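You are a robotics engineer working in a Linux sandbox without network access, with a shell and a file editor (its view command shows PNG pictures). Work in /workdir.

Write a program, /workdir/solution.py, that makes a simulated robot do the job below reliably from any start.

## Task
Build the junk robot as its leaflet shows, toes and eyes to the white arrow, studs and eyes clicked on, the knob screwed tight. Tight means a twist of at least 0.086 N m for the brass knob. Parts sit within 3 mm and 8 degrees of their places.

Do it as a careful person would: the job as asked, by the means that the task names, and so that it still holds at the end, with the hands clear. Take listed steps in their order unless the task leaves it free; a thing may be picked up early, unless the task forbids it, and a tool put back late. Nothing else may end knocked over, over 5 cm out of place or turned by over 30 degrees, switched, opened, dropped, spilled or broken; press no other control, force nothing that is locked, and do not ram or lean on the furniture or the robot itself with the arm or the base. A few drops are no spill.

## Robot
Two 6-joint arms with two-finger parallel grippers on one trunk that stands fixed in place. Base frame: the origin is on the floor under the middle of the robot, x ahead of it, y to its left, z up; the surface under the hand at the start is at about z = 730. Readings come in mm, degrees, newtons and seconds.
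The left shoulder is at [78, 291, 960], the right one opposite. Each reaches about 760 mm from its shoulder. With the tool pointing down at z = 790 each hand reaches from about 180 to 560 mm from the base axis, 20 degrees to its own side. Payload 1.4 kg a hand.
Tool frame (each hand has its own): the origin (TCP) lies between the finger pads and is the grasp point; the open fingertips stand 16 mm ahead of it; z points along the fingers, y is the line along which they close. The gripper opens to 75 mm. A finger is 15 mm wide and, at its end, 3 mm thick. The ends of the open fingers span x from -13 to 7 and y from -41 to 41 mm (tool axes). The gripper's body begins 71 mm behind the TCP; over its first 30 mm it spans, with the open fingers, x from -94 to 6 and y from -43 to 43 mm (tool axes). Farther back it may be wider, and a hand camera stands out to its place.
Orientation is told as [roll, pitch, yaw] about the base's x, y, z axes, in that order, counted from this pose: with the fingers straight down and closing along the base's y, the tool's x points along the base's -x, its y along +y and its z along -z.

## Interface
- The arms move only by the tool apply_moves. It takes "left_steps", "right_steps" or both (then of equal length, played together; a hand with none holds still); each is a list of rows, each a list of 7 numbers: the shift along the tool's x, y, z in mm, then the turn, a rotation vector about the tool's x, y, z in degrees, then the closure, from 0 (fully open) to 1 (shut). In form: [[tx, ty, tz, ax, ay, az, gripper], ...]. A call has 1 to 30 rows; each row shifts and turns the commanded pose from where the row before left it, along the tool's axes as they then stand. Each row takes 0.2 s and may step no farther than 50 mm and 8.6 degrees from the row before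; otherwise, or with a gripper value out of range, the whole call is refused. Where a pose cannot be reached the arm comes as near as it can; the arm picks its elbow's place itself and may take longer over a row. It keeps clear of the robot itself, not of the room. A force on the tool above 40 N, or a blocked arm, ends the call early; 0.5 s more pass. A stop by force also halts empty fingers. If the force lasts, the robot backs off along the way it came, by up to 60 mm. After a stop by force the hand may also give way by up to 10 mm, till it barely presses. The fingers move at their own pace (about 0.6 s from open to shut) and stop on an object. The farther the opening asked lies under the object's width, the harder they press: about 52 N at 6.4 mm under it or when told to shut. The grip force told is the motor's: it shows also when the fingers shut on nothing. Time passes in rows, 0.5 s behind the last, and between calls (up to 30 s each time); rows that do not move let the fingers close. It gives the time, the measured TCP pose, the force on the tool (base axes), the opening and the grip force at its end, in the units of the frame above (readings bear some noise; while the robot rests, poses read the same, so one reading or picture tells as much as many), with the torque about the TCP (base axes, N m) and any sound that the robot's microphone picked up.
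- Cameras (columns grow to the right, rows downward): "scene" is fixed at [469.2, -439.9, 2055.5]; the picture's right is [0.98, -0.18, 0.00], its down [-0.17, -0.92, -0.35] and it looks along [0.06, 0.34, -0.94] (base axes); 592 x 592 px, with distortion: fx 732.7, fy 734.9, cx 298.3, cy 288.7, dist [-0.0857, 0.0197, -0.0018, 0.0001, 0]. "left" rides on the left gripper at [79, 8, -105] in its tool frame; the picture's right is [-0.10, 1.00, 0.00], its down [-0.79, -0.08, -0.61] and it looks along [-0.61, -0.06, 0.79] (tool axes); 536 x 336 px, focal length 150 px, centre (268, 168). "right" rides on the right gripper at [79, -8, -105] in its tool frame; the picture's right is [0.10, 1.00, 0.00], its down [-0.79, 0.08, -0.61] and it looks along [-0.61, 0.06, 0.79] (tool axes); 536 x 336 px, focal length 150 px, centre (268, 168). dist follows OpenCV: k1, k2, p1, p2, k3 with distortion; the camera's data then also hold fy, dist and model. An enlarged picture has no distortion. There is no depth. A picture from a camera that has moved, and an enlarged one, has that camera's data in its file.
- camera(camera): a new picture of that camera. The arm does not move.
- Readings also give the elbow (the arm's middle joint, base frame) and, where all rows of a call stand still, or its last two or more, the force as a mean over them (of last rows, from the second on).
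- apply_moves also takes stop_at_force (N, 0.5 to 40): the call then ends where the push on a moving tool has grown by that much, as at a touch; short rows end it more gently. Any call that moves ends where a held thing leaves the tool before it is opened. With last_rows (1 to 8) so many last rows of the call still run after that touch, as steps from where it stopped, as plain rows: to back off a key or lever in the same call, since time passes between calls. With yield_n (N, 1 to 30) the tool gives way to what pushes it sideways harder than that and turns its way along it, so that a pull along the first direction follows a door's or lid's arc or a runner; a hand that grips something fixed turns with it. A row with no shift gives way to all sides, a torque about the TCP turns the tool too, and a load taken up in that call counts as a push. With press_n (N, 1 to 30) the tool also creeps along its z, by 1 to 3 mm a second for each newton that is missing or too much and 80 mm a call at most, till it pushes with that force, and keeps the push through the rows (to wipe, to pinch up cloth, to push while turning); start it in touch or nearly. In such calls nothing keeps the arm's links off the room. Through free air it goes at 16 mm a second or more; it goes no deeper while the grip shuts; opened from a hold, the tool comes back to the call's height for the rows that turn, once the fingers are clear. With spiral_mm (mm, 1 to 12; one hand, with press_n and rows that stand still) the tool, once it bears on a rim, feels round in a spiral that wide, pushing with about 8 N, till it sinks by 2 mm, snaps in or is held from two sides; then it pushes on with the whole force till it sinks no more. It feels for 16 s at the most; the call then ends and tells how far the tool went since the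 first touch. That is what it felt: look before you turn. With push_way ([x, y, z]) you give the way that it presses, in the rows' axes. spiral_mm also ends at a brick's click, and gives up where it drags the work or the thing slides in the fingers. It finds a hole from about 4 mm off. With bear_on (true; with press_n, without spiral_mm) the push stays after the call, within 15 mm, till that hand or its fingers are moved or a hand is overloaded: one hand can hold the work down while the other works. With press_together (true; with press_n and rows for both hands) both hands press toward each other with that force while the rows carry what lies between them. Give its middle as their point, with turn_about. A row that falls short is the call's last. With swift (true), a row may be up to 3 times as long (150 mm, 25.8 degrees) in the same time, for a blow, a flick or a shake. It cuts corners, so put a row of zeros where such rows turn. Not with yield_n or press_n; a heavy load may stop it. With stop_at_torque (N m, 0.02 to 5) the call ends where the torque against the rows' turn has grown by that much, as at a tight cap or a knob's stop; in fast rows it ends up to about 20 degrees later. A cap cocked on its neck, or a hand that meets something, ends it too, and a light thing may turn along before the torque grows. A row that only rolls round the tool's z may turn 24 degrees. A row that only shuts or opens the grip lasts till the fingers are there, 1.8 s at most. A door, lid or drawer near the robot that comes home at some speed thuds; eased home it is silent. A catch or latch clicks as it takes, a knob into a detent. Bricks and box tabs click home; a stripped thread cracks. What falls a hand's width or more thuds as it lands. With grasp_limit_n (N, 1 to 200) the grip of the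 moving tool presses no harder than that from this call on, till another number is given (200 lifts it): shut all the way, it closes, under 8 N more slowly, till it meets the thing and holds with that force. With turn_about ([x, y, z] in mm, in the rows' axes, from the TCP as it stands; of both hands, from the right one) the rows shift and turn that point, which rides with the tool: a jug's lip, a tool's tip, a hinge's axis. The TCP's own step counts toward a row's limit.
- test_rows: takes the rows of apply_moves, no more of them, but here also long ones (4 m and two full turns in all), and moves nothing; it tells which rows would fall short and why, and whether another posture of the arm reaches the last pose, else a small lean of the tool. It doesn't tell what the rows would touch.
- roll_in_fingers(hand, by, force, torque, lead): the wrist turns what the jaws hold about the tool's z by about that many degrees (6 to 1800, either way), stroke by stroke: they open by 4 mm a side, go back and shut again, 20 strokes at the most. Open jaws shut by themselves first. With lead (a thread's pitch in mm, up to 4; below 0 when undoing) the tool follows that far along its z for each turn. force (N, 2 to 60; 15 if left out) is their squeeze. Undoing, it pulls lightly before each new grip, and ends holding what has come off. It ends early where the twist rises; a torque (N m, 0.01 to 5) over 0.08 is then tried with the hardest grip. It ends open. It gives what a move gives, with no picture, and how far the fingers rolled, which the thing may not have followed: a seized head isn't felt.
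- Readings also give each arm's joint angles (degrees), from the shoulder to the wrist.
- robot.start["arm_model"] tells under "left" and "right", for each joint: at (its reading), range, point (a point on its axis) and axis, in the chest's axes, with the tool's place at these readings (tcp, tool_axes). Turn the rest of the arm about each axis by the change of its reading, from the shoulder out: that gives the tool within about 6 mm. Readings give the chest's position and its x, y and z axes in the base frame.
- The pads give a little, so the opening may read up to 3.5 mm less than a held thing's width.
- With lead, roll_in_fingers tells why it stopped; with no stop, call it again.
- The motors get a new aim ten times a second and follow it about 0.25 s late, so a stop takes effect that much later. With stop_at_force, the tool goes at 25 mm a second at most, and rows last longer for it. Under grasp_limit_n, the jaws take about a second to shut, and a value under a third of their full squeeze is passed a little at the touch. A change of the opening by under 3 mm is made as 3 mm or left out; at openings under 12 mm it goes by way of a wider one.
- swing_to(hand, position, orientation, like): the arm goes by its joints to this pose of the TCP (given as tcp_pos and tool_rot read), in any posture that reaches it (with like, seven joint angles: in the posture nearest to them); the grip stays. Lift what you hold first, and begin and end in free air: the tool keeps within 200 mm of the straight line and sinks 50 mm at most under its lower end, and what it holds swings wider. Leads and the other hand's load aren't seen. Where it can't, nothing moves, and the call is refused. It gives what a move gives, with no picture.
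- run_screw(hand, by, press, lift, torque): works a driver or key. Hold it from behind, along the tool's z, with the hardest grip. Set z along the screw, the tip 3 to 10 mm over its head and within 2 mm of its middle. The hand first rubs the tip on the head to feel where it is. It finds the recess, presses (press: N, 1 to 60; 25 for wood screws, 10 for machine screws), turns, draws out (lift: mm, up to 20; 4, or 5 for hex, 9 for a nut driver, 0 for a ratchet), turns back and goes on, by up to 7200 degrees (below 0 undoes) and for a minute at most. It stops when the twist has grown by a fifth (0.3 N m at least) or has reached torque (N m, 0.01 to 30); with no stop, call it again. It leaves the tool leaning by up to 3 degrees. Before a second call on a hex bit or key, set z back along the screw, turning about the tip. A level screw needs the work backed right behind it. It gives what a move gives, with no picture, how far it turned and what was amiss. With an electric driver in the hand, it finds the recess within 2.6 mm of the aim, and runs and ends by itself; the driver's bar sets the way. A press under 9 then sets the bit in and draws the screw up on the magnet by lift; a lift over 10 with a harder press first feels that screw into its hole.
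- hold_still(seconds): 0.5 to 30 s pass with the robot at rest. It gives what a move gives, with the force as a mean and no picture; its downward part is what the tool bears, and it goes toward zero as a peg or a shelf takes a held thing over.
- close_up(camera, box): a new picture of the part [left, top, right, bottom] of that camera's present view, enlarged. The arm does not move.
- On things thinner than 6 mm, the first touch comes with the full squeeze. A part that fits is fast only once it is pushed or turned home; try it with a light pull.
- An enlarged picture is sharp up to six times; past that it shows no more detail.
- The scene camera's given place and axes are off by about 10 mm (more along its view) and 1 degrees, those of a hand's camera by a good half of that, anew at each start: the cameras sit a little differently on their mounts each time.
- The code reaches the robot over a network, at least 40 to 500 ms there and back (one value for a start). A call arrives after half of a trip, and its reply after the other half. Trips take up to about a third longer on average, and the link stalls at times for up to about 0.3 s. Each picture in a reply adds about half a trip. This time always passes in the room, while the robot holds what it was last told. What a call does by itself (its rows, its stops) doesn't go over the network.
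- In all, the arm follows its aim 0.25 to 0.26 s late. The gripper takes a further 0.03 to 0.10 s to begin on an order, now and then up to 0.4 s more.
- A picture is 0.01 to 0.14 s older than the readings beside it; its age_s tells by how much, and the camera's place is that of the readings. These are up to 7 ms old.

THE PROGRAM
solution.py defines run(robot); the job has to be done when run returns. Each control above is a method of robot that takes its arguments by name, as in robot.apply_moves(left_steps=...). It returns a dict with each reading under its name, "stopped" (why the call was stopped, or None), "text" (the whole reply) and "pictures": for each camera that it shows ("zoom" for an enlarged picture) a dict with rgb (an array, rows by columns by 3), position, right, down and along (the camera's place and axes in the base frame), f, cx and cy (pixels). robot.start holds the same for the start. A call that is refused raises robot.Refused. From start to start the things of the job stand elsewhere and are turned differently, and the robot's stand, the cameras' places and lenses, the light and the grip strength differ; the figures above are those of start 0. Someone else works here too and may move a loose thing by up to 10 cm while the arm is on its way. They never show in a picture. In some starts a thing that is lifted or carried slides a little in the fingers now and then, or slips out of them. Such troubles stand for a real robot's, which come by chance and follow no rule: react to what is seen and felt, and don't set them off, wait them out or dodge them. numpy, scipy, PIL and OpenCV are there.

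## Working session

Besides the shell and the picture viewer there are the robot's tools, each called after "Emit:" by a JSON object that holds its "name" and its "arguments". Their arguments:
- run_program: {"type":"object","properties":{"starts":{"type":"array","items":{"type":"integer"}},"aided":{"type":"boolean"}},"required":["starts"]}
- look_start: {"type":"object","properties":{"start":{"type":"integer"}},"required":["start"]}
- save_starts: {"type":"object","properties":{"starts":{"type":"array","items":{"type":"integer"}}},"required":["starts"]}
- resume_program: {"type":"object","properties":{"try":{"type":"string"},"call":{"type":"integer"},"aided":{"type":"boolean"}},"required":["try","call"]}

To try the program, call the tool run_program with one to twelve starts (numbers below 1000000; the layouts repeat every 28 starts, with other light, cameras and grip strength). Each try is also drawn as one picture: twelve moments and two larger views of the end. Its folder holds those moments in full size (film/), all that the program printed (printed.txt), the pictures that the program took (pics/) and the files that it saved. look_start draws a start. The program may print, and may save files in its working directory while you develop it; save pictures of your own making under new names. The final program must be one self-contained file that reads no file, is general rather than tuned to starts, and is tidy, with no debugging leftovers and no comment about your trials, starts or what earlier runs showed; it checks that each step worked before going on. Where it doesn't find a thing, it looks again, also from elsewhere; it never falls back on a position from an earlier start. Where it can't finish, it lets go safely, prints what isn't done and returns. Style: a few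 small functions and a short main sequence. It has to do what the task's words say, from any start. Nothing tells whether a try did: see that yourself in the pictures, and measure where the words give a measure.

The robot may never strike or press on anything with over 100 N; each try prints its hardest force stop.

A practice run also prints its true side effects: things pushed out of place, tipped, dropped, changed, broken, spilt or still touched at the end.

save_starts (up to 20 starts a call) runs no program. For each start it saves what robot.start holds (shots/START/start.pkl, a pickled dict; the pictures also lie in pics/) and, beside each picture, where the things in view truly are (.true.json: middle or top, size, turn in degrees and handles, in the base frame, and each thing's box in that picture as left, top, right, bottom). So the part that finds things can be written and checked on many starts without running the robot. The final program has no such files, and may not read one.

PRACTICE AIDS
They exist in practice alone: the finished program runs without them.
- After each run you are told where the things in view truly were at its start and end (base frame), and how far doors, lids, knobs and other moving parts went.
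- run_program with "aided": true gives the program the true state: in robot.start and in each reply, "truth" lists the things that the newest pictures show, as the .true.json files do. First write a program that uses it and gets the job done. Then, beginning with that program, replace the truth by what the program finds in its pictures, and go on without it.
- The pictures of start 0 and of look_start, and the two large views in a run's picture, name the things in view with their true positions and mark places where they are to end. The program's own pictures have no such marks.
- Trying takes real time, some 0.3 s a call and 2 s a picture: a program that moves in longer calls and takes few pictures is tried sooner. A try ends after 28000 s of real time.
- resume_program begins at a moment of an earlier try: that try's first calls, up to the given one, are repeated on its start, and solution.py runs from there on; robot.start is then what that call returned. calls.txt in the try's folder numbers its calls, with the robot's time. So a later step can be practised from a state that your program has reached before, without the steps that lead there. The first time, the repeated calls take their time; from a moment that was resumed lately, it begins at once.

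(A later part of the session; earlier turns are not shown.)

```bash
cd /workdir/dev; cat src/7_cell.py src/8_find.py
```

```text
# ---------------------------------------------------------------- the workplace

OPEN = 16.0
FIRM, LIGHT = 200, 8


class Part(Body):
    """One of the things of the job; it is sure once the pictures leave no doubt about how it lies."""

    def __init__(self, kind):
        super().__init__(kind, None)
        self.regrips, self.sure = 0, False


class Cell:
    """The robot and what it knows of the things around it."""

    def __init__(self, robot):
        self.scene, self.arms = Camera(robot, "scene"), []
        self.parts = [Part(k) for k in (STAND, SHOE, SHOE, REEL, REEL, CHINA, CHINA, TIN, STUD, STUD, COG, LIMB, LIMB,
                                        COLLAR, HEAD, EYEBALL, EYEBALL, DOME, BLUE, KNOB)]
        self.stand, self.tin, self.head = (next(p for p in self.parts if p.shape is k) for k in (STAND, TIN, HEAD))
        self.arms += [Arm(robot, side, self.arms) for side in ("left", "right")]
        self.board, self.easel, self.fixed = None, None, [Body(TRUNK, np.eye(4))]
        self.phantoms, self.changed = [], False

    def other(self, arm):
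        return self.arms[arm is self.arms[0]]

    def resting(self, *but):
        return [p for p in self.parts if p.T is not None and p not in but and all(p is not a.held for a in self.arms)]

    def built(self, *but):
        return [p for p in self.resting(*but) if p.rides(self.stand)]

    def loose(self, *kinds):
        return [p for p in self.resting(self.stand) if not p.carrier and p.shape in (kinds or [p.shape])]

    def screens(self):
        """All that may hide something from a camera."""
        bodies = [p for p in self.parts if p.T is not None] + [self.board, self.fixed[0]]
        for arm in self.arms:
            for body in arm.whole(laden=False):
                body.attach(arm.camera)
                bodies.append(body)
        return bodies


def way_is_free(arm, a, b, obstacles, slack):
    """Whether the straight way between two postures keeps clear; near its ends, slack will do."""
    length = abs(b - a) @ [450, 400, 350, 240, 170, 130]
    for t in RANDOM.permutation(np.linspace(0, 1, int(length / 40) + 3)[1:-1]):
        wanted = min(14, slack[0] + t * length / 15, slack[1] + (1 - t) * length / 15)
        if clearance(arm.bodies(a + t * (b - a)), obstacles) < wanted:
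            return False
    return True


def escape(arm, q, obstacles):
    """Postures on a straight way from q out into the open."""
    T, gap = arm.tool(q), clearance(arm.bodies(q), obstacles, OPEN)
    back, trials = -T[:3, 2], [(2 * gap - 5, [q])]
    along = (T @ arm.hold)[:3, 2] if arm.held else T[:3, 0] * np.sign(T[2, 0])
    for way in unit(np.array([back, Z, back + Z, back * [1, 1, 0.1], along, along + back])) if gap < OPEN else ():
        path, gaps = [q], [gap]
        while gaps[-1] < OPEN and len(path) < 14 and gaps[-1] > min(gap - 2, 1):
            ahead = arm.solve(shift(way * 10 * len(path)) @ T)
            if leeway(ahead) < -DEG:
                break
            path.append(ahead)
            gaps.append(clearance(arm.bodies(ahead), obstacles, OPEN))
            trials.append((min(gaps[1:]) + gaps[-1] - 0.3 * len(path) - 5 * max(0, min(gap, 6) - min(gaps)), list(path)))
    return max(trials, key=lambda t: t[0])[1]


def step_aside(arm, q, attempt):
    """A posture near q: at first one straight above it, later also one drawn in or shifted at random."""
    choice = RANDOM.integers(3) * (attempt > 7)
    if choice == 1:
        drawn_in = np.r_[q[0], RANDOM.uniform([-60, -10, 0], [0, 40, 60]) * DEG, q[4:] * RANDOM.uniform(0.5, 1)]
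        return q + RANDOM.uniform(0.1, 1) * (drawn_in - q)
    way = RANDOM.normal(0, 45, 3) if choice else Z * RANDOM.uniform(20, min(50 + 25 * attempt, 240))
    return arm.solve(shift(way) @ arm.tool(q))


def route(arm, start, goal, obstacles):
    """Joint waypoints from one posture to another around the obstacles, or None. Ways grow from both ends until they meet."""
    def branch(path):
        return path, clearance(arm.bodies(path[-1]), obstacles) - 2

    def joins(a, b):
        return way_is_free(arm, a[0][-1], b[0][-1], obstacles, (a[1], b[1]))

    trees = [branch([start])], [branch([goal])]
    if joins(trees[0][0], trees[1][0]):
        return [goal]
    for attempt in range(500):
        own, other = trees[attempt % 2], trees[1 - attempt % 2]
        parent = own[RANDOM.integers(len(own)) * (attempt > 20)]
        new = branch(parent[0] + [step_aside(arm, parent[0][-1], attempt)])
        if leeway(new[0][-1]) > 0 and new[1] >= min(12, parent[1]) and joins(parent, new):
            own.append(new)
            for partner in other[:1] + other[1:][-2:]:
                if joins(new, partner):
                    return (new[0] + partner[0][::-1])[::1 - attempt % 2 * 2][1:]
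    return None


def move(cell, arm, goal):
    """Take an arm to a posture, round all that is in its way."""
    other, way = cell.other(arm).whole(), None
    obstacles = cell.fixed + cell.resting() + other
    if clearance(arm.whole(goal), other) > -15:
        out, home = escape(arm, arm.q, obstacles), escape(arm, goal, obstacles)[::-1]
        way = route(arm, out[-1], home[0], obstacles)
    if way is None:
        raise Blocked(f"no free way for the {arm.side} arm")
    arm.bias = arm.bias * np.exp(-(norm(goal - arm.q) / 0.5) ** 2)
    for leg, pace in ((out[1:], 10), (way, 25 if arm.held else 33), (home[1:], 10)):
        if leg:
            arm.glide(leg, pace)


def travel(cell, arm, goal):
    """Take an arm to a posture; the other arm makes room where it has to."""
    try:
        if goal is not arm.q:
            move(cell, arm, goal)
    except Blocked:
        move(cell, cell.other(arm), folded(cell, cell.other(arm)))
        move(cell, arm, goal)


def folded(cell, arm):
    """The posture in which an arm is at its side, out of the scene camera's view of the board."""
    postures = [np.array([swing * arm.sign, -25, 25, 70, 0, 0]) * DEG for swing in range(75, 0, -15)]
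    return next((q for q in postures if clearance(arm.bodies(q), cell.fixed) > 10), postures[-1])


def park(cell, *arms):
    for arm in arms or cell.arms:
        if abs(folded(cell, arm) - arm.q).max() > 3 * DEG:
            travel(cell, arm, folded(cell, arm))


def aiming(arm, target, distance, bearing, lean, dip=0.0):
    """The posture whose camera looks at a target from a distance, the tool leaning toward a bearing."""
    R = rot(Z * bearing) @ rot(-Y * lean) @ DOWN
    sight = R @ rot(Y * dip) @ arm.mount[:3, 2]
    return arm.solve(pose(R, target - distance * sight - R @ arm.mount[:3, 3]))


def measure_mount(arm):
    """Find where a hand's camera truly sits, from its pictures of the fingers."""
    lens, shots = Body(None, arm.mount), []
    lens.gain = arm.camera.gain
    for opening in (25, 70):
        arm.grip(opening)
        view = arm.camera.view(apply(arm.T, [0, 0, 4]), 36)
        view.camera = lens
        shots.append((view, fingers(np.eye(4), arm.gap)))
    results = []
    for _ in range(5):
        lens.T = arm.mount
        for (view, pair), doubt, reaches in zip(shots, (6, 2), ((70, 20, 8, 3), (20, 8, 4, 3))):
            score = fit([view], pair, {lens: doubt * spread(1, 0.09)}, [Body(HAND, shift(Z * 8))], reaches).min()
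        results.append((score, lens.T))
    score, arm.mount = max(results, key=lambda r: r[0])
    arm.refresh()
    return score


def learn_errors(arm):
    """Fit the arm's error model to the places where its camera was found."""
    scale = np.r_[25, 25, 3, [3 * DEG] * 6, np.array([0.01, 2, 3, 6, 6, 0.01]) * DEG, spread(1, 0.4)]

    def misses(x):
        return np.array([twist(arm.links(q, x * scale)[-1] @ arm.mount, T) / spread(1, 0.23) for q, T in arm.sightings])

    x = arm.errors / scale
    for _ in range(4):
        now = misses(x)
        trust = 1 / np.sqrt(1 + (norm(now) / max(2 * np.median(norm(now)), 3)) ** 4)[:, None]
        J = np.array([((misses(x + 1e-3 * e) - now) * trust).ravel() / 1e-3 for e in np.eye(len(x))])
        x = x - np.linalg.solve(J @ J.T + np.eye(len(x)), J @ (now * trust).ravel() + x)
    arm.errors, arm.bias = x * scale, np.zeros(6)
    arm.refresh()


def calibrate(cell, arm):
    """Look at the board from many sides and learn how the arm's readings are off."""
    marks, wanted = [cell.board] + cell.resting(), 12
    park(cell, cell.other(arm))
    for attempt in range(2000):
        known = len(arm.sightings)
        target = apply(cell.board.T, RANDOM.uniform([-130, -80, 0], [130, 80, 0]))
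        bearing = heading(target - arm.shoulder) + (known > 1) * RANDOM.uniform(0.2, 1.3) * (-1) ** (known // 3)
        q = aiming(arm, target, RANDOM.uniform(220, 420), bearing, RANDOM.uniform(-15, 25 + 40 * (known > 2)) * DEG,
                   RANDOM.uniform(15, 35) * DEG)
        berth = 70 if known < 3 else 35
        if leeway(q) < 2 * DEG or clearance(arm.bodies(q), cell.fixed + cell.resting(), berth) < berth:
            continue
        travel(cell, arm, q)
        view, start, results = arm.camera.view(target, 170), arm.camera.T, []
        if known < 2:
            balance(cell, view)
        doubt = 16 if known == 0 else 6 if known < 4 else 3
        for _ in range(4):
            arm.camera.T = start
            reach = int(view.f * doubt / 60) + 7
            scores = fit([view], marks, {arm.camera: doubt * spread(1, 0.17)}, cell.screens(), (reach, reach // 3, 4, 3))
            results.append((np.sort(scores)[-6:].mean(), arm.camera.T))
            if results[-1][0] > 0.6:
                break
        score, found = max(results, key=lambda r: r[0])
        log(arm.side, "sight", len(results), score, twist(start, found))
        if score > 0.5:
            arm.sightings.append((arm.q, found))
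            learn_errors(arm)
            cell.fixed[0].T = about(arm.shoulder, Z * arm.errors[3] / 2) @ shift(arm.errors[:3])
        if len(arm.sightings) == wanted:
            log(arm.errors[:3], arm.errors[3:15] / DEG, arm.errors[15:18], arm.errors[18:] / DEG)
            return
    raise Trouble(f"the {arm.side} camera does not find the board")


def snap(*a):
    pass


def log(*a):
    print(*[np.round(x, 2) if isinstance(x, (float, np.ndarray)) else x for x in a], flush=True)
# ---------------------------------------------------------------- finding things

def ground(cell, points):
    """Height of the board or the table under each point."""
    on_board = (abs(apply(inv(cell.board.T), points)[..., :2]) < BOARD.pieces[0].half[:2]).all(-1)
    return cell.board.T[2, 3] - 12 * ~on_board


def ray(view, pixels):
    u = (pixels - view.middle) / view.f
    return np.concatenate([u, np.ones_like(u[..., :1])], -1) @ view.camera.T[:3, :3].T


def settle(cell, body, eye):
    """Slide a body along the line of sight until it lies on what is under it."""
    sight = (body.centre - eye) / (body.centre - eye)[2]
    for _ in range(3):
        points = apply(body.T, np.vstack([body.shape.cloud, body.shape.corners]))
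        body.T = shift(sight * (ground(cell, points) - points[:, 2]).max()) @ body.T


def paint(view, bodies, canvas, values=None, corner=0, scale=1):
    """Draw the bodies' pieces on a canvas from far to near."""
    pieces = [(apply(b.T, p.corners), p.colour) for b in bodies for p in b.shape.pieces]
    depths = [apply(inv(view.camera.T), corners)[:, 2].min() for corners, _ in pieces]
    for n in np.argsort(depths)[::-1]:
        if depths[n] > 5:
            hull = cv2.convexHull(np.rint((view.pixels(pieces[n][0]) - corner) * scale * 8).astype(np.int32))
            cv2.fillConvexPoly(canvas, hull, values[pieces[n][1]] if values else 1, shift=3)
    return canvas


def ways_to_lie(cell, kind, place):
    """Orientations that a part may have at a place: resting on a face, or leaning over the board's edge."""
    out = abs(apply(inv(cell.board.T), place)[:2]) - BOARD.pieces[0].half[:2]
    outward = cell.board.T[:3, out.argmax()] * np.sign(apply(inv(cell.board.T), place)[out.argmax()])
    leans = [a for a in (11, 28, 45, 60) if abs(out.max()) < kind.radius * (1 + (kind is LIMB)) and a * kind.radius < 1150]
    for lean, rest in [(0, r) for r in kind.rests] + [(a, r) for a in leans for r in kind.rests if abs(r[2, 2]) > 0.99 or a < 15]:
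        count = 1 if kind.plain and abs(rest[2, 2]) > 0.99 else int(np.clip(kind.radius * 1.3, 18, 60))
        yield lean, [rot(np.cross(Z, outward) * lean * DEG) @ rot(Z * 2 * np.pi * n / count) @ rest for n in range(count)]


def best_guesses(cell, view, maps, kind, frame):
    """For each way to lie, the pose in which a kind of part covers the colours in a frame of the picture best."""
    eye, sight = view.camera.T[:3, 3], ray(view, frame[:2] + frame[2:] / 2)
    place = eye + sight * (cell.board.T[2, 3] + min(kind.centre[2], 30) - eye[2]) / sight[2]
    density = view.f / apply(inv(view.camera.T), place)[2]
    scale = min(1, (10 + 0.45 * kind.radius) / kind.radius / density)
    half = int(1.2 * kind.radius * density * scale) + 4
    reach = half + int(0.4 * half + (frame[2:].max() / 3 + 35 * density * (kind.radius > 40)) * scale)
    corner = view.pixels(place) - reach / scale
    names = sorted({p.colour for p in kind.pieces} - {"any"})
    crops = [cv2.warpAffine(maps[n], np.c_[2 * np.eye(2), -corner] * scale, (2 * reach, 2 * reach)) for n in names]
    values, guesses = {n: k + 1 for k, n in enumerate(names + ["any"])}, []
    for lean, turns in ways_to_lie(cell, kind, place):
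        trials = []
        for R in turns:
            body = Body(kind, pose(R, place - R @ kind.centre))
            stamp = paint(view, [body], np.zeros((2 * half, 2 * half), np.uint8), values,
                          view.pixels(place) - half / scale, scale)
            masks = [np.float32(stamp == values[n]) for n in names]
            masks = [m / np.sqrt(m.sum() + 9) / sum(np.sqrt(k.sum()) for k in masks) for m in masks]
            rim = np.float32((cv2.dilate(stamp, np.ones((5, 5))) > 0) & (stamp == 0))
            masks[names.index(kind.pieces[0].colour)] -= 0.8 * rim / rim.sum()
            match = sum(cv2.matchTemplate(c, np.float32(m), cv2.TM_CCORR) for c, m in zip(crops, masks))
            _, score, _, at = cv2.minMaxLoc(match)
            body.T = shift(eye + ray(view, corner + np.add(at, half) / scale) * view.f / density - place) @ body.T
            trials.append((score, lean, body))
        trials.sort(key=lambda t: -t[0])
        opposite = [t for t in trials if np.trace(t[2].T[:3, :3].T @ trials[0][2].T[:3, :3]) < 0]
        guesses += trials[:1] + opposite[:1]
    top = max(g[0] for g in guesses)
    return sorted([g for g in guesses if g[0] > max(0.3, top - 0.15)], key=lambda g: g[1] / 500 - g[0])[:6]


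def colour_maps(cell, view, kinds, screens):
    """For each colour of these kinds, where the picture (at half size) shows it, apart from known things."""
    sight = ray(view, np.dstack(np.meshgrid(*[np.arange(0, n, 8) for n in view.size])))
    eye = view.camera.T[:3, 3]
    below = apply(inv(cell.board.T), eye + sight * (cell.board.T[2, 3] - eye[2]) / np.minimum(sight[..., 2:], -0.01))
    known = paint(view, [b for b in screens if b is not cell.board], np.zeros(view.size[::-1], np.uint8))
    free = cv2.dilate(known, np.ones((3, 3)))[::2, ::2] == 0
    table = (abs(below[..., :2]) < [420, 230 + 120 * (TIN in kinds)]).all(-1)
    free &= table.repeat(4, 0).repeat(4, 1)[:free.shape[0], :free.shape[1]]
    tint = tints(view.smooth[::2, ::2] * view.camera.gain)
    return {name: np.float32(likeness(tint, COLOURS[name]) * free) for name in {p.colour for k in kinds for p in k.pieces}}


def credit(views, body, screens, edge_score):
    """How believable a fitted pose is; most parts lie as they are meant to."""
    up = abs(body.T[2, 2]) if body.shape.ends_alike else body.T[2, 2]
    return edge_score * np.sqrt(colour_match(views, body, screens)) - 0.03 * (up < 0.999) - 0.03 * (up < 0.75)


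def proposals(cell, view, kinds, screens):
    """Scored poses for parts of these kinds in one picture."""
    maps, found = colour_maps(cell, view, kinds, screens), []
    for kind in kinds:
        mask = sum(maps[piece.colour] for piece in kind.pieces[:1 + (kind is REEL)]) > 0.5
        mask = cv2.morphologyEx(np.uint8(mask), cv2.MORPH_OPEN, np.ones((2, 2)))
        for blob in cv2.connectedComponentsWithStats(cv2.dilate(mask, np.ones((2, 2))))[2][1:] * [2, 2, 2, 2, 4]:
            depth = (cell.board.T[2, 3] - view.camera.T[2, 3]) / ray(view, blob[:2] + blob[2:4] / 2)[2]
            if not 0.6 * kind.pieces[0].radius < np.sqrt(blob[4]) * depth / view.f < 3 * kind.radius:
                continue
            for _, lean, body in best_guesses(cell, view, maps, kind, blob[:4]):
                tilt = 0.12 if lean or 0.1 < abs(body.T[2, 2]) < 0.99 else 1e-4
                for reaches in ((int(3 * view.f / depth) + 4, 4), (3, 3)):
                    settle(cell, body, view.camera.T[:3, 3])
                    score = fit([view], [body], {body: [1.5, 1.5, 0.01, tilt, tilt, 0.1]}, screens, reaches)[0]
                found.append((credit([view], body, screens, score), body))
    return found


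def overlap(a, b):
    return any(p.distance(apply(inv(b.T) @ a.T, [q.centre for q in a.shape.pieces])).min() < 1
               for p in b.shape.pieces) or clearance([a], [b]) < -3


def recognise(cell, view):
    """Give a pose to each part that has none and that shows in a picture."""
    for large in (True, False):
        kinds = [k for k in dict.fromkeys(p.shape for p in cell.parts if p.T is None) if (k.radius > 30) == large]
        for score, body in sorted(proposals(cell, view, kinds, cell.screens()) if kinds else [], key=lambda f: -f[0]):
            lost = [p for p in cell.parts if p.T is None and p.shape is body.shape]
            taken = cell.resting() + [p for p in cell.phantoms if p.shape is body.shape]
            if lost and score > 0.3 and not any(overlap(body, p) for p in taken):
                lost[0].T, lost[0].sure = body.T, score > 0.5 and body.T[2, 2] > 0.9999 and not on_edge(cell, body)
                log("found", body.shape.name, score, body.centre, np.arccos(body.T[2, 2].clip(-1, 1)) / DEG, lost[0].sure)


def on_edge(cell, body):
    return np.ptp(ground(cell, apply(body.T, body.shape.corners))) > 0


def notice_changes(cell, view):
    """Forget the poses of those loose parts that a picture does not show where they were."""
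    notice_turning(cell, view)
    for part in cell.loose():
        size = part.shape.radius * view.f / norm(part.centre - view.camera.T[:3, 3])
        if size < 8 or not view.inside(view.pixels(part.centre), size):
            continue
        body, screens = Body(part.shape, part.T), [b for b in cell.screens() if b is not part]
        if (len(surface(view, body, screens)[1]) > 0.5 * len(surface(view, body, [])[1]) + 5
                and colour_match([view], body, screens) < 0.2
                and fit([view], [body], {body: spread(1, 1)}, screens, (5, 3))[0] < 0.3):
            log("gone", part.shape.name, part.centre)
            part.T, cell.changed = None, True


def notice_turning(cell, view):
    """Correct the poses of the stand and of the head on it where a picture clearly shows them otherwise."""
    for part, doubt in ((cell.stand, flat(3, 8)), (cell.head, flat(0.01, 20))):
        bodies = [p for p in cell.built() if p.rides(part)]
        if bodies and cell.tin.rides(cell.stand):
            start, scores = part.T, []
            for free, reaches in ((flat(0.5, 0.3), (4, 3)), (doubt, (25, 8, 4, 3))):
                part.T = start
                scores.append(fit([view], bodies, {part: free}, cell.screens(), reaches).sum())
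            if scores[1] < 1.2 * scores[0] + 0.15:
                part.T = start
            else:
                log("turned", part.shape.name, np.array(scores), twist(start, part.T) / spread(1, 1))


def survey(cell):
    """One sharp picture of the board and its surroundings, joined from enlarged ones."""
    camera = cell.scene
    spots = camera.pixels(apply(cell.board.T, [[x, y, z] for x in range(-380, 400, 20) for y in range(-220, 240, 20)
                                               for z in (0, 100 * (abs(x) < 260 and abs(y) < 170))]))
    spots = spots[((spots > 0) & (spots < camera.size)).all(1)]
    side = max(camera.data["f"] * 250 / norm(cell.board.centre - camera.T[:3, 3]), camera.size[0] / 6.2)
    tiles = [camera.zoom(spots.min(0) + (n + 0.5) * side, side * 0.53) for n in np.unique((spots - spots.min(0)) // side, axis=0)]
    f = min(t.f for t in tiles)
    middle = np.max([t.middle * f / t.f for t in tiles], 0)
    size = (middle + np.max([(t.size - t.middle) * f / t.f for t in tiles], 0)).astype(int)
    rgb = np.zeros((*size[::-1], 3), np.uint8)
    for t in tiles:
        warp = np.c_[np.eye(2) * f / t.f, middle - t.middle * f / t.f]
        cv2.warpAffine(t.rgb, warp, size, rgb, cv2.INTER_LINEAR, cv2.BORDER_TRANSPARENT)
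    return View({"rgb": rgb, "f": f, "cx": middle[0] + 0.5, "cy": middle[1] + 0.5}, camera)


def greenness(colours):
    red, blue, _ = tints(colours)
    return -(red + blue) / 2


def find_board(cell):
    """The board's pose, roughly: where a grey rectangle of its size lies on the green table."""
    view, step = View(cell.scene.data, cell.scene), 6
    places = np.dstack(np.meshgrid(np.arange(50, 900, step), np.arange(-450, 550, step), BOARD_LEVEL))
    colours = view.colours(cell.scene.pixels(places))
    green, lit = greenness(colours), (tints(colours)[2] > -0.7) & view.inside(cell.scene.pixels(places))
    grey = np.float32(np.sign(np.percentile(green[lit], 90) - 0.065 - green) * lit)
    trials = []
    for turn in np.arange(-90, 90, 2) * DEG:
        offsets = np.dstack(np.meshgrid(*[np.arange(-60, 61) * step] * 2)) @ rot(Z * turn)[:2, :2]
        outside = (abs(offsets) - BOARD.pieces[0].half[:2]).max(2)
        _, score, _, at = cv2.minMaxLoc(cv2.filter2D(grey, -1, np.select([abs(outside + 20) < 20, abs(outside - 20) < 20], [1.0, -1.0])))
        trials.append((score, pose(rot(Z * turn), places[at[1], at[0]])))
    T = max(trials, key=lambda t: t[0])[1]
    T = T if T[:3, 1] @ T[:3, 3] > 0 else T @ pose(rot(Z * np.pi))
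    cell.board, cell.easel = Body(BOARD, T), Body(EASEL, T @ shift([30, 185, -12]))
    cell.fixed += [cell.board, cell.easel, Body(TABLE, T), Body(WALL, T)]


def find_easel(cell, view):
    """Where the leaflet stands: along its foot the table's green ends."""
    def step(T):
        green = greenness(view.colours(view.pixels(apply(T, strips))))
        return np.minimum(green[:2].mean(0) - green[2:].mean(0), 0.1).sum()

    strips = np.dstack(np.meshgrid(np.arange(-210, 211, 10), [-7, -3, 3, 7], 0))
    cell.easel.T = max((cell.board.T @ pose(rot(Z * turn * DEG), (x, y, -12)) for turn in range(-16, 17)
                        for x in range(-100, 160, 15) for y in range(195, 300, 3)), key=step)


def balance(cell, view):
    """Set a camera's gain so that the board looks middle grey."""
    view.camera.gain *= 128 / np.median(surface(view, cell.board, cell.screens())[0], 0)


def align_scene(cell):
    """Correct the scene camera's pose on the board's edges, then find the parts."""
    whole, start, trials = cell.scene.view(cell.board.centre, 360), cell.scene.T, []
    for _ in range(4):
        cell.scene.T = start
        score = fit([whole], [cell.board], {cell.scene: [7, 7, 15, .012, .012, .015]}, cell.screens(), (40, 12, 4, 3))
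        trials.append((score[0], cell.scene.T))
    cell.scene.T = max(trials, key=lambda t: t[0])[1]
    view = survey(cell)
    log("board", fit([view], [cell.board], {cell.scene: [5, 5, 8, .004, .004, .002]}, cell.screens(), (6, 4, 3)))
    balance(cell, view)
    find_easel(cell, whole)
    recognise(cell, view)
```

```bash
cd /workdir/dev; cat src/9a_plan.py
```

```text
# ---------------------------------------------------------------- choosing grips

FRONT = rot(X * np.pi / 2)


class Seat:
    """Where a part belongs: on which host, at what pose there, and how far its peg stands out from that."""

    def __init__(self, kind, host, place, peg, R=EYE):
        self.kind, self.host, self.local, self.peg = kind, host, pose(R, place), peg
        self.level, self.part, self.fast = R[2, 2] < 0.5, None, False
        self.turns = [(pose(rot(Z * spin * DEG)) @ about(kind.centre, Y * flip), 0 if kind.plain else abs(spin) / 140)
                      for spin in range(-kind.swing, kind.swing + 1, 15) for flip in (0, np.pi)[:1 + kind.ends_alike]]

    def at(self, out=0.0):
        """The part's pose when it is so far out along the peg."""
        return self.host.T @ self.local @ shift(Z * out)

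    def lose(self):
        """Give up the part as not being on the peg after all."""
        self.part.carrier = self.part.local = self.part = None
        raise Trouble(f"the {self.kind.name} is not on its peg")


class Grip:
    """One way for an arm to take a part: the tool's pose in the part's frame, and the width there."""

    def __init__(self, arm, local, width):
        self.arm, self.local, self.width = arm, local, width


def strain(q):
    """How unwelcome a posture is."""
    spare = leeway(q)
    return np.where(spare < 0, np.inf, np.exp(-abs(spare) / (6 * DEG)) + 0.15 * q[..., 4] ** 2 + 0.045 * q[..., 5] ** 2)


def tool_on(point, bearing, lean):
    """The tool's pose, in a part's frame, for taking it at a point."""
    R = rot(Z * (bearing + 90) * DEG) @ rot(-Y * lean * DEG) @ DOWN
    return pose(R, point - R @ [3 * -R[2, 0] - 0.5, 0, 11 if point[2] < 15 else 6])


@cache
def catalogue(kind):
    """All grips on a kind of part: tool poses, widths, and a number shared by those that differ only by its symmetry."""
    def closes_freely(T):
        return clearance(fingers(T, width + 1) + [Body(HAND, T)], part, 1) > 0 and clearance(fingers(T, width + 8), part, 3) > 2.2

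    entries, part = [], [Body(kind, np.eye(4))]
    for point, width, bearings in kind.grips:
        for bearing in [0] if bearings is ALL_ROUND else np.r_[bearings, np.add(bearings, 180)]:
            for lean in np.arange(-180, 180, 7.5):
                tool = next(filter(closes_freely, (shift(Z * up) @ tool_on(point, bearing, lean) for up in np.arange(0, 4, 0.7))), None)
                spins = () if tool is None else np.arange(0, 360, 15) * DEG if bearings is ALL_ROUND else [0]
                entries += [(pose(rot(Z * spin)) @ tool, width, len(entries) + n * (not kind.plain))
                            for n, spin in enumerate(spins)]
    return [np.array(column) for column in zip(*entries)]


class Chances:
    """What each grip of the catalogue costs each arm on a part that lies at T, leaving aside what is around it."""

    def __init__(self, cell, kind, T):
        self.arms, self.T, (self.tools, self.widths, _) = cell.arms, T, catalogue(kind)
        upward = T[2] @ self.tools
        i = np.flatnonzero((abs(upward[:, 1]) < 0.55) & (upward[:, 2] < -0.45))
        tools, spans = T @ self.tools[i], np.ones((len(i), 1, 3))
        spans[:, 0, 1] = self.widths[i] / 2 + 7
        tips = box((-7, 6), (-1, 1), (16,)) * spans @ tools[:, :3, :3].swapaxes(1, 2) + tools[:, None, :3, 3]
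        self.lifts, self.costs = np.zeros(len(upward)), np.full((2, len(upward)), np.inf, np.float32)
        self.lifts[i] = lifts = (ground(cell, tips) + 1.8 - tips[..., 2]).max(1, initial=0)
        tools[:, 2, 3] += lifts
        for costs, arm in zip(self.costs, cell.arms):
            costs[i] = (0.7 * strain(arm.solve(tools)) + 0.3 * strain(arm.solve(shift(Z * 25) @ tools))
                        + 1.2 * (1 + tools[:, 2, 2]) + abs(tools[:, 2, 1]) + np.where(lifts < 5, 0.1 * lifts, np.inf))
        self.costs = (self.costs + 0.3 * (self.widths != self.widths[0])).ravel()

    def grip(self, n):
        side, n = divmod(n, len(self.tools))
        return Grip(self.arms[side], shift(self.T[2, :3] * self.lifts[n]) @ self.tools[n], self.widths[n])

    def ranked(self):
        return [(self.costs[n], self.grip(n)) for n in np.argsort(self.costs)[:np.isfinite(self.costs).sum()]]


def room(cell, grip, T, part, spare):
    """The clearance of an arm that has a part at T between its fingers, with spare mm of opening."""
    bodies = grip.arm.bodies(grip.arm.solve(T @ grip.local), grip.width + spare, False)
    return clearance(bodies, cell.fixed + cell.resting(part), 9)


def crowding(cell, grip, T, part):
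    """How unwelcome a grip is for what lies around it."""
    gaps = []
    for height in (0, 8, 25):
        gaps.append(room(cell, grip, shift(Z * height) @ T, part, 12))
        if gaps[-1] < len(gaps):
            return np.inf
    return 0.15 * (9 - gaps[1])


def seat_costs(arm, tools, seat):
    """What it costs an arm to seat a part with each of its turns and each of these grips, leaving aside what is around."""
    turns, extra = map(np.array, zip(*seat.turns))
    tip, tools = seat.at(seat.peg + 12), turns[:, None] @ tools
    askew = np.arcsin(unit(tip[:3, 3] - arm.shoulder) @ tip[:3, 2])
    strains = strain(arm.solve(tip @ tools.reshape(-1, 4, 4))).reshape(tools.shape[:2])
    return strains + 2 * (1 + tools[..., 2, 2]) ** 2 + 2 * askew ** 2 + extra[:, None] + norm(tools[..., :2, 3]) ** 2 / 1000


def mountings(cell, grip, part, seat):
    """The cheapest way to seat a part held so: cost, the part's turn on the seat, and how far out it is let go."""
    best, costs = (np.inf, None, None), seat_costs(grip.arm, grip.local, seat)[:, 0]
    fall = np.clip(seat.peg - 20, 0, 40)
    for n in np.argsort(costs):
        if costs[n] >= min(best[0], 5):
            break
        turn, reached = seat.turns[n][0], np.inf
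        for out in np.linspace(seat.peg + 12, 0, int(seat.peg / 15) + 3):
            T = seat.at(out) @ turn
            if leeway(grip.arm.solve(T @ grip.local)) < 0 or room(cell, grip, T, part, 6) < (3 if out and fall else 0.5):
                break
            reached = out
        if reached <= fall and costs[n] + reached / 30 < best[0]:
            best = costs[n] + reached / 30, turn, reached
    return best


def awkwardness(cell, part, T):
    """How bad a place is for a part: far from both shoulders, close to the trunk or close to other things."""
    body = Body(part.shape, T)
    far = min(norm((body.centre - arm.shoulder)[:2]) for arm in cell.arms)
    cramped = 30 - clearance([body], cell.resting(part), 30) + 0.4 * max(0, 150 - norm((body.centre - cell.stand.centre)[:2]))
    return max(far - 520, 0) / 30 + max(310 - body.centre[0], 0) / 20 + cramped / 15 + on_edge(cell, body)


def free_places(cell, part, rests=None):
    """Poses in which a part could be laid on the board, clear of the others."""
    kind, places, others = part.shape, [], cell.resting(part)
    rests = rests or ([EYE, DOWN] if kind.ends_alike else kind.rests if part.T[2, 2] < 0.5 else [EYE])
    for _ in range(2500):
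        R = rot(Z * RANDOM.uniform(0, 2 * np.pi)) @ rests[RANDOM.integers(len(rests))]
        spot = apply(cell.board.T, [*RANDOM.uniform(-1, 1, 2) * (BOARD.pieces[0].half[:2] - min(kind.radius, 45) - 8), 0])
        T = pose(R, spot - R @ kind.centre * [1, 1, 0] - Z * (kind.corners @ R[2]).min())
        if len(places) < 250 and norm((spot - cell.stand.centre)[:2]) > 110 and clearance([Body(kind, T)], others) > 14:
            places.append(T)
    return places


def cheapest_chain(steps, finish):
    """The cheapest (place, grip) pairs that lead from place 0 to a finish: take, lay down, take, and so on."""
    levels = [finish]
    for _ in range(3 * (len(steps) > 1)):
        levels.append((steps[1:] + (steps[1:] + levels[-1]).min(1)[:, None]).min(0) + 0.8)
    hops = np.argmin([(steps[0] + level).min() for level in levels])
    chain = [(0, np.argmin(steps[0] + levels[hops]))]
    for level in levels[:hops][::-1]:
        place = 1 + np.argmin(steps[1:, chain[-1][1]] + (steps[1:] + level).min(1))
        chain += [(place, chain[-1][1]), (place, np.argmin(steps[place] + level))]
    return chain


def way_to_seat(cell, part, seat, places):
    """The cost of bringing a part to its seat, the first grip, and where that lays it down (None: on the seat)."""
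    chances, (tools, _, sorts) = [Chances(cell, part.shape, T) for T in [part.T] + places], catalogue(part.shape)
    steps, sorts = np.float32([c.costs for c in chances]), np.r_[sorts, sorts + len(sorts)]
    finish = np.float32([seat_costs(arm, tools, seat).min(0) for arm in cell.arms]).ravel()
    best, checked = (9.0, None, None), set()

    def cost():
        return sum(steps[pair] for pair in chain) + 0.4 * (len(chain) - 1) + finish[last]

    for attempt in range(400):
        chain = cheapest_chain(steps, finish)
        last = chain[-1][1]
        if cost() > best[0] - 0.1 - 0.005 * attempt:
            break
        for place, n in set(chain) - checked:
            extra = crowding(cell, chances[place].grip(n), chances[place].T, part)
            steps[place, n] += extra
            steps[place] += min(extra, 0.1) * (place > 0)
        if sorts[last] not in checked:
            finish[sorts == sorts[last]] = mountings(cell, chances[chain[-1][0]].grip(last), part, seat)[0]
        checked |= {*chain, sorts[last]}
        if cost() < best[0]:
            best = cost(), chances[0].grip(chain[0][1]), chances[chain[1][0]].T if len(chain) > 1 else None
    return best


def next_move(cell, seat):
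    """Which part to take, by which grip (None: it has to be dragged), and where to lay it for a new grip."""
    loose = [part for part in cell.loose(seat.kind) if part.sure]
    if not loose:
        raise Trouble(f"no {seat.kind.name} is in sight")
    plans = [(*way_to_seat(cell, part, seat, []), part) for part in loose]
    if min(plan[0] - plan[3].regrips for plan in plans) > 2.2:
        plans += [(*way_to_seat(cell, part, seat, free_places(cell, part)), part) for part in loose]
    cost, grip, T, part = min(plans, key=lambda plan: (plan[0], awkwardness(cell, plan[3], plan[3].T)))
    log("  plan", cost)
    return part, grip, T


def way_aside(cell, part, holds, rests=None):
    """The best of these grips (with their costs) for laying a part down in easy reach, and where; or None twice."""
    places = np.array(free_places(cell, part, rests))
    bad = np.array([awkwardness(cell, part, T) + max(T[0, 3] + 60 - cell.stand.T[0, 3], 0) / 150 + 2 * (1 - abs(T[2, 2])) for T in places])
    bad += angle(places[:, :3, 0], cell.stand.T[:3, 0]) / 2 * (part.shape is HEAD)
    bad += 9 * (norm(places[:, :3, 3] - part.T[:3, 3]) < 80) * (not part.carrier)
    costs = np.array([cost + bad + strain(grip.arm.solve(places @ grip.local)) for cost, grip in holds])
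    for n in np.argsort(costs, axis=None)[:min(np.isfinite(costs).sum(), 300)]:
        grip, T = holds[n // len(places)][1], places[n % len(places)]
        if crowding(cell, grip, shift(Z * 2 * bool(part.carrier)) @ T, part) < 0.8:
            return grip, T
    return None, None


def free_grips(cell, part, most):
    """Some grips, with their costs, that take a part where it lies."""
    found = []
    for cost, grip in Chances(cell, part.shape, part.T).ranked():
        cost += crowding(cell, grip, part.T, part) if len(found) < most else np.inf
        found += [(cost, grip)] * int(cost < np.inf)
    return found


def good_pulls(cell, part):
    """Shifts that would slide a part to a better place, with their costs, the best first."""
    now, pulls, others = awkwardness(cell, part, part.T), [], cell.resting(part)
    gap, level = clearance([part], others, 3), ground(cell, apply(part.T, part.shape.corners)).max()
    for _ in range(250):
        pull = rot(Z * RANDOM.uniform(0, 2 * np.pi)) @ X * RANDOM.uniform(20, 130)
        way = [Body(part.shape, shift(step) @ part.T) for step in np.linspace(pull / 8, pull, 8)]
        levels = ground(cell, np.array([body.centre for body in way]))
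        beyond = (abs(apply(inv(cell.board.T), way[-1].centre)[:2]) - BOARD.pieces[0].half[:2]).max()
        cost = awkwardness(cell, part, way[-1].T) + norm(pull) / 150 + (levels.min() < level)
        if cost < now - 0.1 and levels.max() <= level and beyond < 45:
            pulls.append((cost + 2 * (clearance(way, others, 3) < gap - 1), pull))
    return sorted(pulls, key=lambda p: p[0])


def fingertip_on(arm, top):
    """A pose, drawn at random, in which the shut fingers stand on a point."""
    corners, (aside, roll) = box((-6.5, 5.5), (-2.5, 2.5), (16,)), RANDOM.uniform(-1, 1, 2)
    lean = np.interp(norm((top - arm.shoulder)[:2]), [400, 740], [0, 64]) + RANDOM.uniform(-10, 10)
    R = rot(Z * (heading(top - arm.shoulder) + 0.4 * aside)) @ rot(-Y * lean * DEG) @ DOWN @ rot(Z * 1.5 * roll)
    return pose(R, top - R @ corners[np.argmin(corners @ R[2])])


def best_drag(cell, part):
    """An arm, a tool pose and a shift by which a fingertip, set on a part, draws it to a better place; or None."""
    def free(arm, T):
        return leeway(q := arm.solve(T)) > DEG and clearance(arm.bodies(q, 0.1), cell.fixed + cell.resting(part), 3) >= 3

    skin, starts = apply(part.T, part.shape.skin[:, :3]), []
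    for point in apply(part.T, [handle[0] for handle in part.shape.grips]):
        top = np.r_[point[:2], skin[norm((skin - point)[:, :2]) < 6, 2].max()]
        starts += [(arm, T) for arm in cell.arms * 150 if free(arm, T := fingertip_on(arm, top)) and free(arm, shift(Z * 22) @ T)]
    trials = [(cost + strain(arm.solve(T)) + strain(arm.solve(shift(pull) @ T)), arm, T, pull)
              for cost, pull in good_pulls(cell, part)[:40] for arm, T in starts]
    for _, arm, T, pull in sorted(trials, key=lambda t: t[0]):
        if all(free(arm, shift(step) @ T) for step in np.linspace(pull, pull / 5, 5)):
            return arm, T, pull
    return None


def handy_grips(cell, kind):
    """The usual grips on a kind of part that can take it somewhere on the bare board."""
    spots = RANDOM.uniform(-1, 1, (150, 3)) * [220, 135, 0]
    chances = [Chances(cell, kind, cell.board.T @ pose(rot(Z * RANDOM.uniform(0, 2 * np.pi)), spot)) for spot in spots]
    costs, (_, widths, sorts), grips = np.array([c.costs for c in chances]), catalogue(kind), {}
    for n in np.argsort(costs.min(0))[:(costs.min(0) < 1.2).sum()]:
        place, sort = chances[costs[:, n].argmin()], (n // len(sorts), sorts[n % len(sorts)])
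        grip = place.grip(n)
        if sort not in grips and grip.width == widths[0]:
            if clearance(grip.arm.hand(place.T @ grip.local, grip.width), cell.fixed, 1) >= 1:
                grips[sort] = grip
    return list(grips.values())


def best_turn(cell, seat):
    """By how much to turn the stand so that an arm works well at a seat."""
    stand, start, best = cell.stand, cell.stand.T, (np.inf, 0)
    grips, senses = handy_grips(cell, seat.kind), {-1, 0, 1}
    for turn in sorted(np.arange(-260, 270, 10) * DEG, key=abs):
        stand.T, bother = start @ pose(rot(Z * turn)), 0.4 * (turn != 0) + 0.25 * abs(turn)
        if bother + 0.4 > best[0] or turn and len(free_grips(cell, stand, 2)) < 2:
            senses.discard(np.sign(turn))
        if np.sign(turn) in senses:
            grips.sort(key=lambda grip: seat_costs(grip.arm, grip.local, seat).min())
            costs = sorted(min(mountings(cell, grip, None, seat)[0], 4) for grip in grips[:12])
            best = min(best, (bother + np.mean(costs[:4]), turn))
    stand.T = start
    log("  best turn", best[0], best[1] / DEG)
    return best[1]


def free_turn(cell, grip, part, wanted):
    """How much of a wanted turn about its own axis a grip can give a part."""
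    start, reached = part.T, 0
    for turn in np.linspace(0, wanted, int(abs(wanted) / (8 * DEG)) + 2):
        part.T = start @ pose(rot(Z * turn))
        if leeway(grip.arm.solve(part.T @ grip.local)) < 3 * DEG or room(cell, grip, part.T, part, 14) < 2.5:
            break
        reached = turn
    part.T = start
    return reached


def turning_grip(cell, part, wanted):
    """The grip that turns a part most of the wanted way, and how far that is."""
    trials = [(cost + 3 * abs(wanted - turn), grip, turn) for cost, grip in Chances(cell, part.shape, part.T).ranked()
              if (turn := free_turn(cell, grip, part, wanted))]
    if not trials:
        raise Trouble(f"no grip turns the {part.shape.name}")
    return min(trials, key=lambda t: t[0])[1:]


def viewpoint(cell, arm, point, across, screens, work=()):
    """The worth of the best posture for seeing a point, square to a direction (None: from above), and that posture."""
    spots, obstacles = point + 7 * np.vstack([EYE, -EYE[:2], 0 * X]), [*cell.fixed, *cell.resting(), *work]
    best = -np.inf, None
    for n in range(1500):
        if n > 300 and best[1] is not None:
            break
        bearing = heading(point - arm.shoulder) + RANDOM.uniform(-1.2, 1.2)
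        aside = rot(Z * bearing) @ Y * RANDOM.uniform(-90, 90)
        q = aiming(arm, point + aside, RANDOM.uniform(150, 300), bearing, RANDOM.uniform(-10, 95) * DEG,
                   RANDOM.uniform(5, 35) * DEG) if n else arm.q
        camera = arm.tool(q) @ arm.mount
        if leeway(q) < 0 or min(arm.tool(q)[2, 3], camera[2, 3]) < BOARD_LEVEL + 65:
            continue
        sight = point - camera[:3, 3]
        worth = min(-unit(sight)[2] if across is None else np.sin(angle(sight, across)), 0.85) - norm(sight) / 400 - (0.2 + 0.15 * strain(q)) * (n > 0)
        if worth + 1 > best[0] and angle(sight, camera[:3, 2]) < 40 * DEG:
            worth += visible(camera[:3, 3], spots, screens + arm.bodies(q)).mean()
            if worth > best[0] and clearance(arm.bodies(q), obstacles, 20) >= 20:
                best = worth, q
    return best


def watch(cell, arm, worker, postures, point):
    """Bring an arm's camera to where it sees a point that the other arm works at, from another side."""
    own = point - (worker.tool(postures[0]) @ worker.mount)[:3, 3]
    work = [b for q in postures for b in worker.whole(q)]
    q = viewpoint(cell, arm, point, own, cell.resting() + worker.bodies(postures[0], laden=False), work)[1]
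    if q is None:
        raise Trouble("no place from which to watch")
    travel(cell, arm, q)
```

```bash
cd /workdir/dev; cat src/9b_skill.py
```

```text
# ---------------------------------------------------------------- handling parts

def locate_hand(cell, arm, point):
    """Correct an arm's pose on the board and the things that its camera sees around a point."""
    view, marks = arm.camera.view(point, 130), [cell.board] + cell.resting()
    fit([view], marks, {arm.camera: spread(1.2, 0.3)}, cell.screens(), (8, 4, 3))
    arm.believe_camera()
    snap("hand", cell, [view], marks)
    notice_changes(cell, view)


def look_at(cell, point, radius, part=None, earlier=()):
    """A picture of a place by the hand that sees it best, from another side than an earlier one. Its camera is a copy."""
    across = point - earlier[0].camera.T[:3, 3] if earlier else part.T[:3, 2] if part and part.carrier else None
    screens = cell.resting(part) + [cell.board]
    choices = [(*viewpoint(cell, arm, point, across, screens + other.bodies(), other.whole()), arm)
               for arm, other in (cell.arms, cell.arms[::-1])]
    _, q, arm = max(choices, key=lambda c: c[0])
    if q is None:
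        raise Blocked("a part lies where no hand can look at it")
    travel(cell, arm, q)
    locate_hand(cell, arm, point)
    view = arm.camera.view(point, radius)
    view.camera = copy(view.camera)
    return view


def identify(cell, views, guess):
    """The score and the posed kind of part that best explain what two pictures show where a guess lies."""
    def refined(body):
        second = copy(views[1])
        second.camera = copy(second.camera)
        for doubt, reaches in ((1, (30, 10, 5)), (0.5, (8, 4, 3))):
            free = {body: doubt * spread(2, 120 / body.shape.radius), second.camera: doubt * spread(0.7, 0.1)}
            score = fit([views[0], second], [body], free, screens, reaches)[0]
        return score * (0.6 + 0.4 * colour_match([views[0], second], body, screens)), body

    screens = cell.resting() + [cell.board]
    alike = [k for k in dict.fromkeys(p.shape for p in cell.parts if not p.carrier) if 0.6 < k.radius / guess.shape.radius < 1.6]
    rivals = [body for _, body in proposals(cell, views[0], alike, screens) if overlap(body, guess)]
    trials = [refined(body) for body in rivals + [copy(guess)]]
    for attempt in range(50):
        trials.sort(key=lambda t: -t[0])
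        if trials[0][0] > 0.7 - 0.006 * attempt:
            break
        body = copy(trials[RANDOM.integers(min(3, len(trials)))][1])
        flip = [0 * X, X, Y, Z][attempt % 4] * np.pi
        body.T = body.T @ about(body.shape.centre, flip) @ about(body.shape.centre, RANDOM.normal(0, 0.25, 3))
        trials.append(refined(body))
    log("  tried", attempt, [(b.shape.name[-4:], round(float(s), 2), int(angle(b.T[:3, 2], Z) / DEG)) for s, b in trials[:12:2]])
    return max(trials, key=lambda t: t[0])


def examine(cell, part):
    """Look at a part from two sides to settle how it lies, and whether it is what it was taken for."""
    guess, views = Body(part.shape, part.T), []
    for _ in range(2):
        part.T = guess.T
        views.append(look_at(cell, guess.centre, 1.3 * part.shape.radius + 14, part, views))
    part.T = None
    score, body = identify(cell, views, guess)
    log("examined", part.shape.name, score, body.centre, body.centre - guess.centre)
    snap("exam", cell, views, [body])
    if score < 0.36 or body.shape is not part.shape:
        cell.phantoms.append(guess)
    if score >= 0.36:
        part = min((p for p in [part, *cell.parts] if p.shape is body.shape and not p.carrier), key=lambda p: (p.T is not None, p.sure))
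        part.T, part.sure = levelled(cell, body), True


def levelled(cell, body):
    """A body's pose, laid flat on the ground if it is nearly so."""
    up = body.T[:3, 2] * np.sign(body.T[2, 2])
    T = about(body.centre, np.cross(up, Z)) @ body.T
    points = apply(T, body.shape.corners)
    drop = (ground(cell, points) - points[:, 2]).max()
    return shift(Z * drop) @ T if angle(up, Z) < 3.5 * DEG and abs(drop) < 4 else body.T


def look_round(cell, wanted):
    """Bring what is known of the loose parts up to date, searching with the hands while a wanted kind is missing."""
    park(cell)
    view, cell.phantoms = survey(cell), []
    notice_changes(cell, view)
    spots = [[x, y, 0] for y in (-110, 70, -200) for x in (-240, -80, 80, 240)]
    for spot in apply(cell.board.T, spots + RANDOM.uniform(-30, 30, (12, 3)) * [1, 1, 0]):
        for _ in range(4):
            recognise(cell, view)
            for part in cell.loose():
                if part.T is not None and not part.sure:
                    with suppress(Blocked):
                        examine(cell, part)
        cell.changed = False
        if not any(p.T is None and p.shape in wanted for p in cell.parts):
            return
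        view = look_at(cell, spot, 110)


def measure(cell, arm, part, doubt):
    """Correct a resting part's pose, and the hand's own, on the hand's picture of it."""
    if part.T is None:
        raise Trouble(f"the {part.shape.name} has been moved")
    before, turn, bodies = part.T, doubt * min(50 / part.shape.radius, 2), [part]
    free = {part: flat(doubt, turn) if abs(part.T[2, 2]) > 0.9999 else spread(doubt, turn), arm.camera: spread(0.5, 0.15)}
    if part.carrier:
        free = {part: spread_in(part.T, [0.1, 0.1, 0.7], [0.1, 0.1, 0.01 if part.shape.plain else turn]),
                arm.camera: spread(1.2, 0.3)}
    if part.rides(cell.stand):
        bodies += cell.built(part)
    view = arm.camera.view(part.centre + 40 * Z * (part is cell.stand), part.shape.radius + 10 + 15 * (len(bodies) > 1))
    score = fit([view], bodies, free, cell.screens(), (int(doubt * min(14, 500 / part.shape.radius)) + 4, 6, 3))[0]
    arm.believe_camera()
    log("  sees", score, colour_match([view], part, cell.screens()), twist(before, part.T) / spread(1, 1))
    snap("see", cell, [view], bodies)
    if score < 0.33:
        part.T, part.sure = before, False
        raise Trouble(f"the {part.shape.name} does not lie as expected")


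def reach_for(cell, grip, part):
    """Bring the open fingers round a part."""
    arm = grip.arm
    spare = next((s for s in (24, 18) if room(cell, grip, part.T, None, s + 4) > 1), 12)
    arm.opening = arm.gap = min(grip.width + spare, 75)
    travel(cell, arm, arm.solve(shift(Z * 25) @ part.T @ grip.local))
    locate_hand(cell, arm, part.centre)
    for height, doubt in ((7, 2.0), (0, 0.7)):
        measure(cell, arm, part, doubt)
        arm.go(shift(Z * height) @ part.T @ grip.local, 10, free=height > 0)
    arm.trim(part.T @ grip.local, [Z * 12], Z, 1.2, 0.9)


def pick(cell, grip, part):
    """Take hold of a part."""
    arm = grip.arm
    reach_for(cell, grip, part)
    arm.grip(0, grasp_limit_n=FIRM)
    log("  gap", arm.gap, grip.width, arm.force)
    if abs(arm.gap - grip.width) > 4.5:
        raise Trouble(f"the {part.shape.name} is not between the fingers")
    arm.held, arm.clicks = part, 0
    part.attach(arm.camera)
    part.T = shift(-arm.T[:3, 1] * (arm.hold @ grip.local)[1, 3]) @ part.T


def check_hold(cell, arm):
    """Measure how the part sits in the fingers."""
    part, before, trials = arm.held, arm.hold, []
    view, start = arm.camera.view(part.centre, part.shape.radius + 10), part.T
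    for doubt in (1, 2, 2, 3, 3):
        part.T = start
        score = fit([view], [part], {part: slipping(arm, doubt)}, cell.screens(), (20 * doubt, 8 * doubt, 6, 3))[0]
        trials.append((score, part.T))
        if score > 0.5:
            break
    score, part.T = max(trials, key=lambda t: t[0])
    log("  hold", len(trials), score, twist(before, arm.hold) / spread(1, 1))
    snap("hold", cell, [view], [part])
    if score < 0.25:
        part.T = start
        raise Trouble(f"the {part.shape.name} has slipped")


def slipping(arm, doubt):
    """The spread of a held part's pose: between the pads it slides and swings more easily than across them."""
    return spread_in(arm.T, [1.5, 0.7, 1.5], np.array([2, 3, 2]) * min(1, 40 / arm.held.shape.radius)) * doubt ** 2


def lift(cell, grip, part):
    log("take", part.shape.name, grip.arm.side, "lean", angle(grip.local[:3, 2], -Z) / DEG * np.sign(-grip.local[2, 0]), part.centre)
    pick(cell, grip, part)
    grip.arm.go(shift(Z * 25) @ grip.arm.T, 12)
    check_hold(cell, grip.arm)
    grip.local = inv(grip.arm.hold)


def let_go(cell, arm, carrier=None):
    """Open the fingers as far as there is room."""
    part, gap = arm.held, arm.gap
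    part.attach(carrier)
    arm.held = None
    if part is cell.stand:
        part.T = pose(rot(Z * heading(part.T[:, 0])), [*part.T[:2, 3], cell.board.T[2, 3]])
    arm.grip(next((gap + s for s in (18, 12) if clearance(fingers(arm.T, gap + s + 3), cell.resting(part)) > 0), gap + 8))


def withdraw(cell, arm):
    """Draw a hand back into the open."""
    way = escape(arm, arm.q, cell.fixed + cell.resting() + cell.other(arm).whole())[1:]
    if way:
        arm.glide(way, 10)


def lay_down(cell, arm, T):
    part = arm.held
    travel(cell, arm, arm.solve(shift(Z * 18) @ T @ inv(arm.hold)))
    locate_hand(cell, arm, part.centre)
    with suppress(Trouble):
        check_hold(cell, arm)
    arm.go(shift(-Z) @ T @ inv(arm.hold), 7, free=False)
    log("  laid", twist(T, part.T) / spread(1, 1), arm.force)
    let_go(cell, arm)
    part.T, part.regrips = shift((part.centre - apply(T, part.shape.centre)) * [1, 1, 0]) @ T, part.regrips + 1
    withdraw(cell, arm)
    measure(cell, arm, part, 2.0)


def drag(cell, part, arm, start, pull):
    """Draw a part along under a fingertip, then look where it has got to."""
    log("drag", part.shape.name, arm.side, start[:3, 3], pull, arm.solve(start) / DEG)
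    arm.opening = arm.gap = 1.0
    travel(cell, arm, arm.solve(shift(Z * 22) @ start))
    before = part.T
    locate_hand(cell, arm, part.centre)
    measure(cell, arm, part, 2.0)
    start = shift(apply(part.T @ inv(before), start[:3, 3]) - start[:3, 3]) @ start
    arm.go(shift(Z * 7) @ start, 8)
    arm.trim(shift(Z * 7) @ start, [Z * 16], Z, 1.5, 6)
    arm.go(shift(Z * -14) @ start, 8, free=False)
    snap("drag", cell, [arm.camera.view(part.centre, 80)], [part])
    arm.glide([arm.solve(shift(step - Z * 14) @ start) for step in np.linspace(0, pull, 6)], 8, False)
    snap("drag", cell, [arm.camera.view(part.centre + pull, 80)], [part])
    arm.go(shift(Z * 45) @ arm.T, 12)
    part.T = None
    look_round(cell, [part.shape])


def move_aside(cell, part):
    """Pick a part up and lay it down in easy reach. Returns whether that can be done."""
    grip, place = way_aside(cell, part, free_grips(cell, part, 12))
    if grip:
        lift(cell, grip, part)
        lay_down(cell, grip.arm, place)
    return bool(grip)


def bring_near(cell, part):
    """Do one thing that makes a part easier to take: move it, drag it, or clear a neighbour away."""
    if move_aside(cell, part):
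        return
    if way := best_drag(cell, part):
        return drag(cell, part, *way)
    neighbours = sorted(cell.loose(), key=lambda p: norm(p.centre - part.centre) - p.shape.radius)
    if not any(move_aside(cell, p) for p in neighbours[:4] if p is not part and p.sure):
        raise Trouble(f"the {part.shape.name} is out of reach")


def gather(cell):
    """Bring near those parts that would be out of reach behind the finished robot."""
    for _ in range(10):
        cell.fixed.append(Body(TOWER, cell.stand.T))
        hidden = [p for p in cell.loose() if p is not cell.tin and p.sure and len(free_grips(cell, p, 2)) < 2]
        cell.fixed.pop()
        if not hidden:
            return
        bring_near(cell, min(hidden, key=lambda p: (not free_grips(cell, p, 1), awkwardness(cell, p, p.T))))


def turn_stand(cell, wanted):
    """Slide the stand round on the spot, by the lid of the tin."""
    stand = cell.stand
    for _ in range(6):
        if abs(wanted) < 7 * DEG:
            return
        grip, turn = turning_grip(cell, stand, wanted)
        log("turn stand", grip.arm.side, turn / DEG, wanted / DEG)
        pick(cell, grip, stand)
        arm, start = grip.arm, stand.T
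        arm.circle(start[:3, 3], turn, 12)
        let_go(cell, arm)
        measure(cell, arm, stand, 2.5)
        withdraw(cell, arm)
        wanted -= turn + wrap(heading(stand.T[:, 0]) - heading(start[:, 0]) - turn)
    raise Trouble("the stand does not turn")
```

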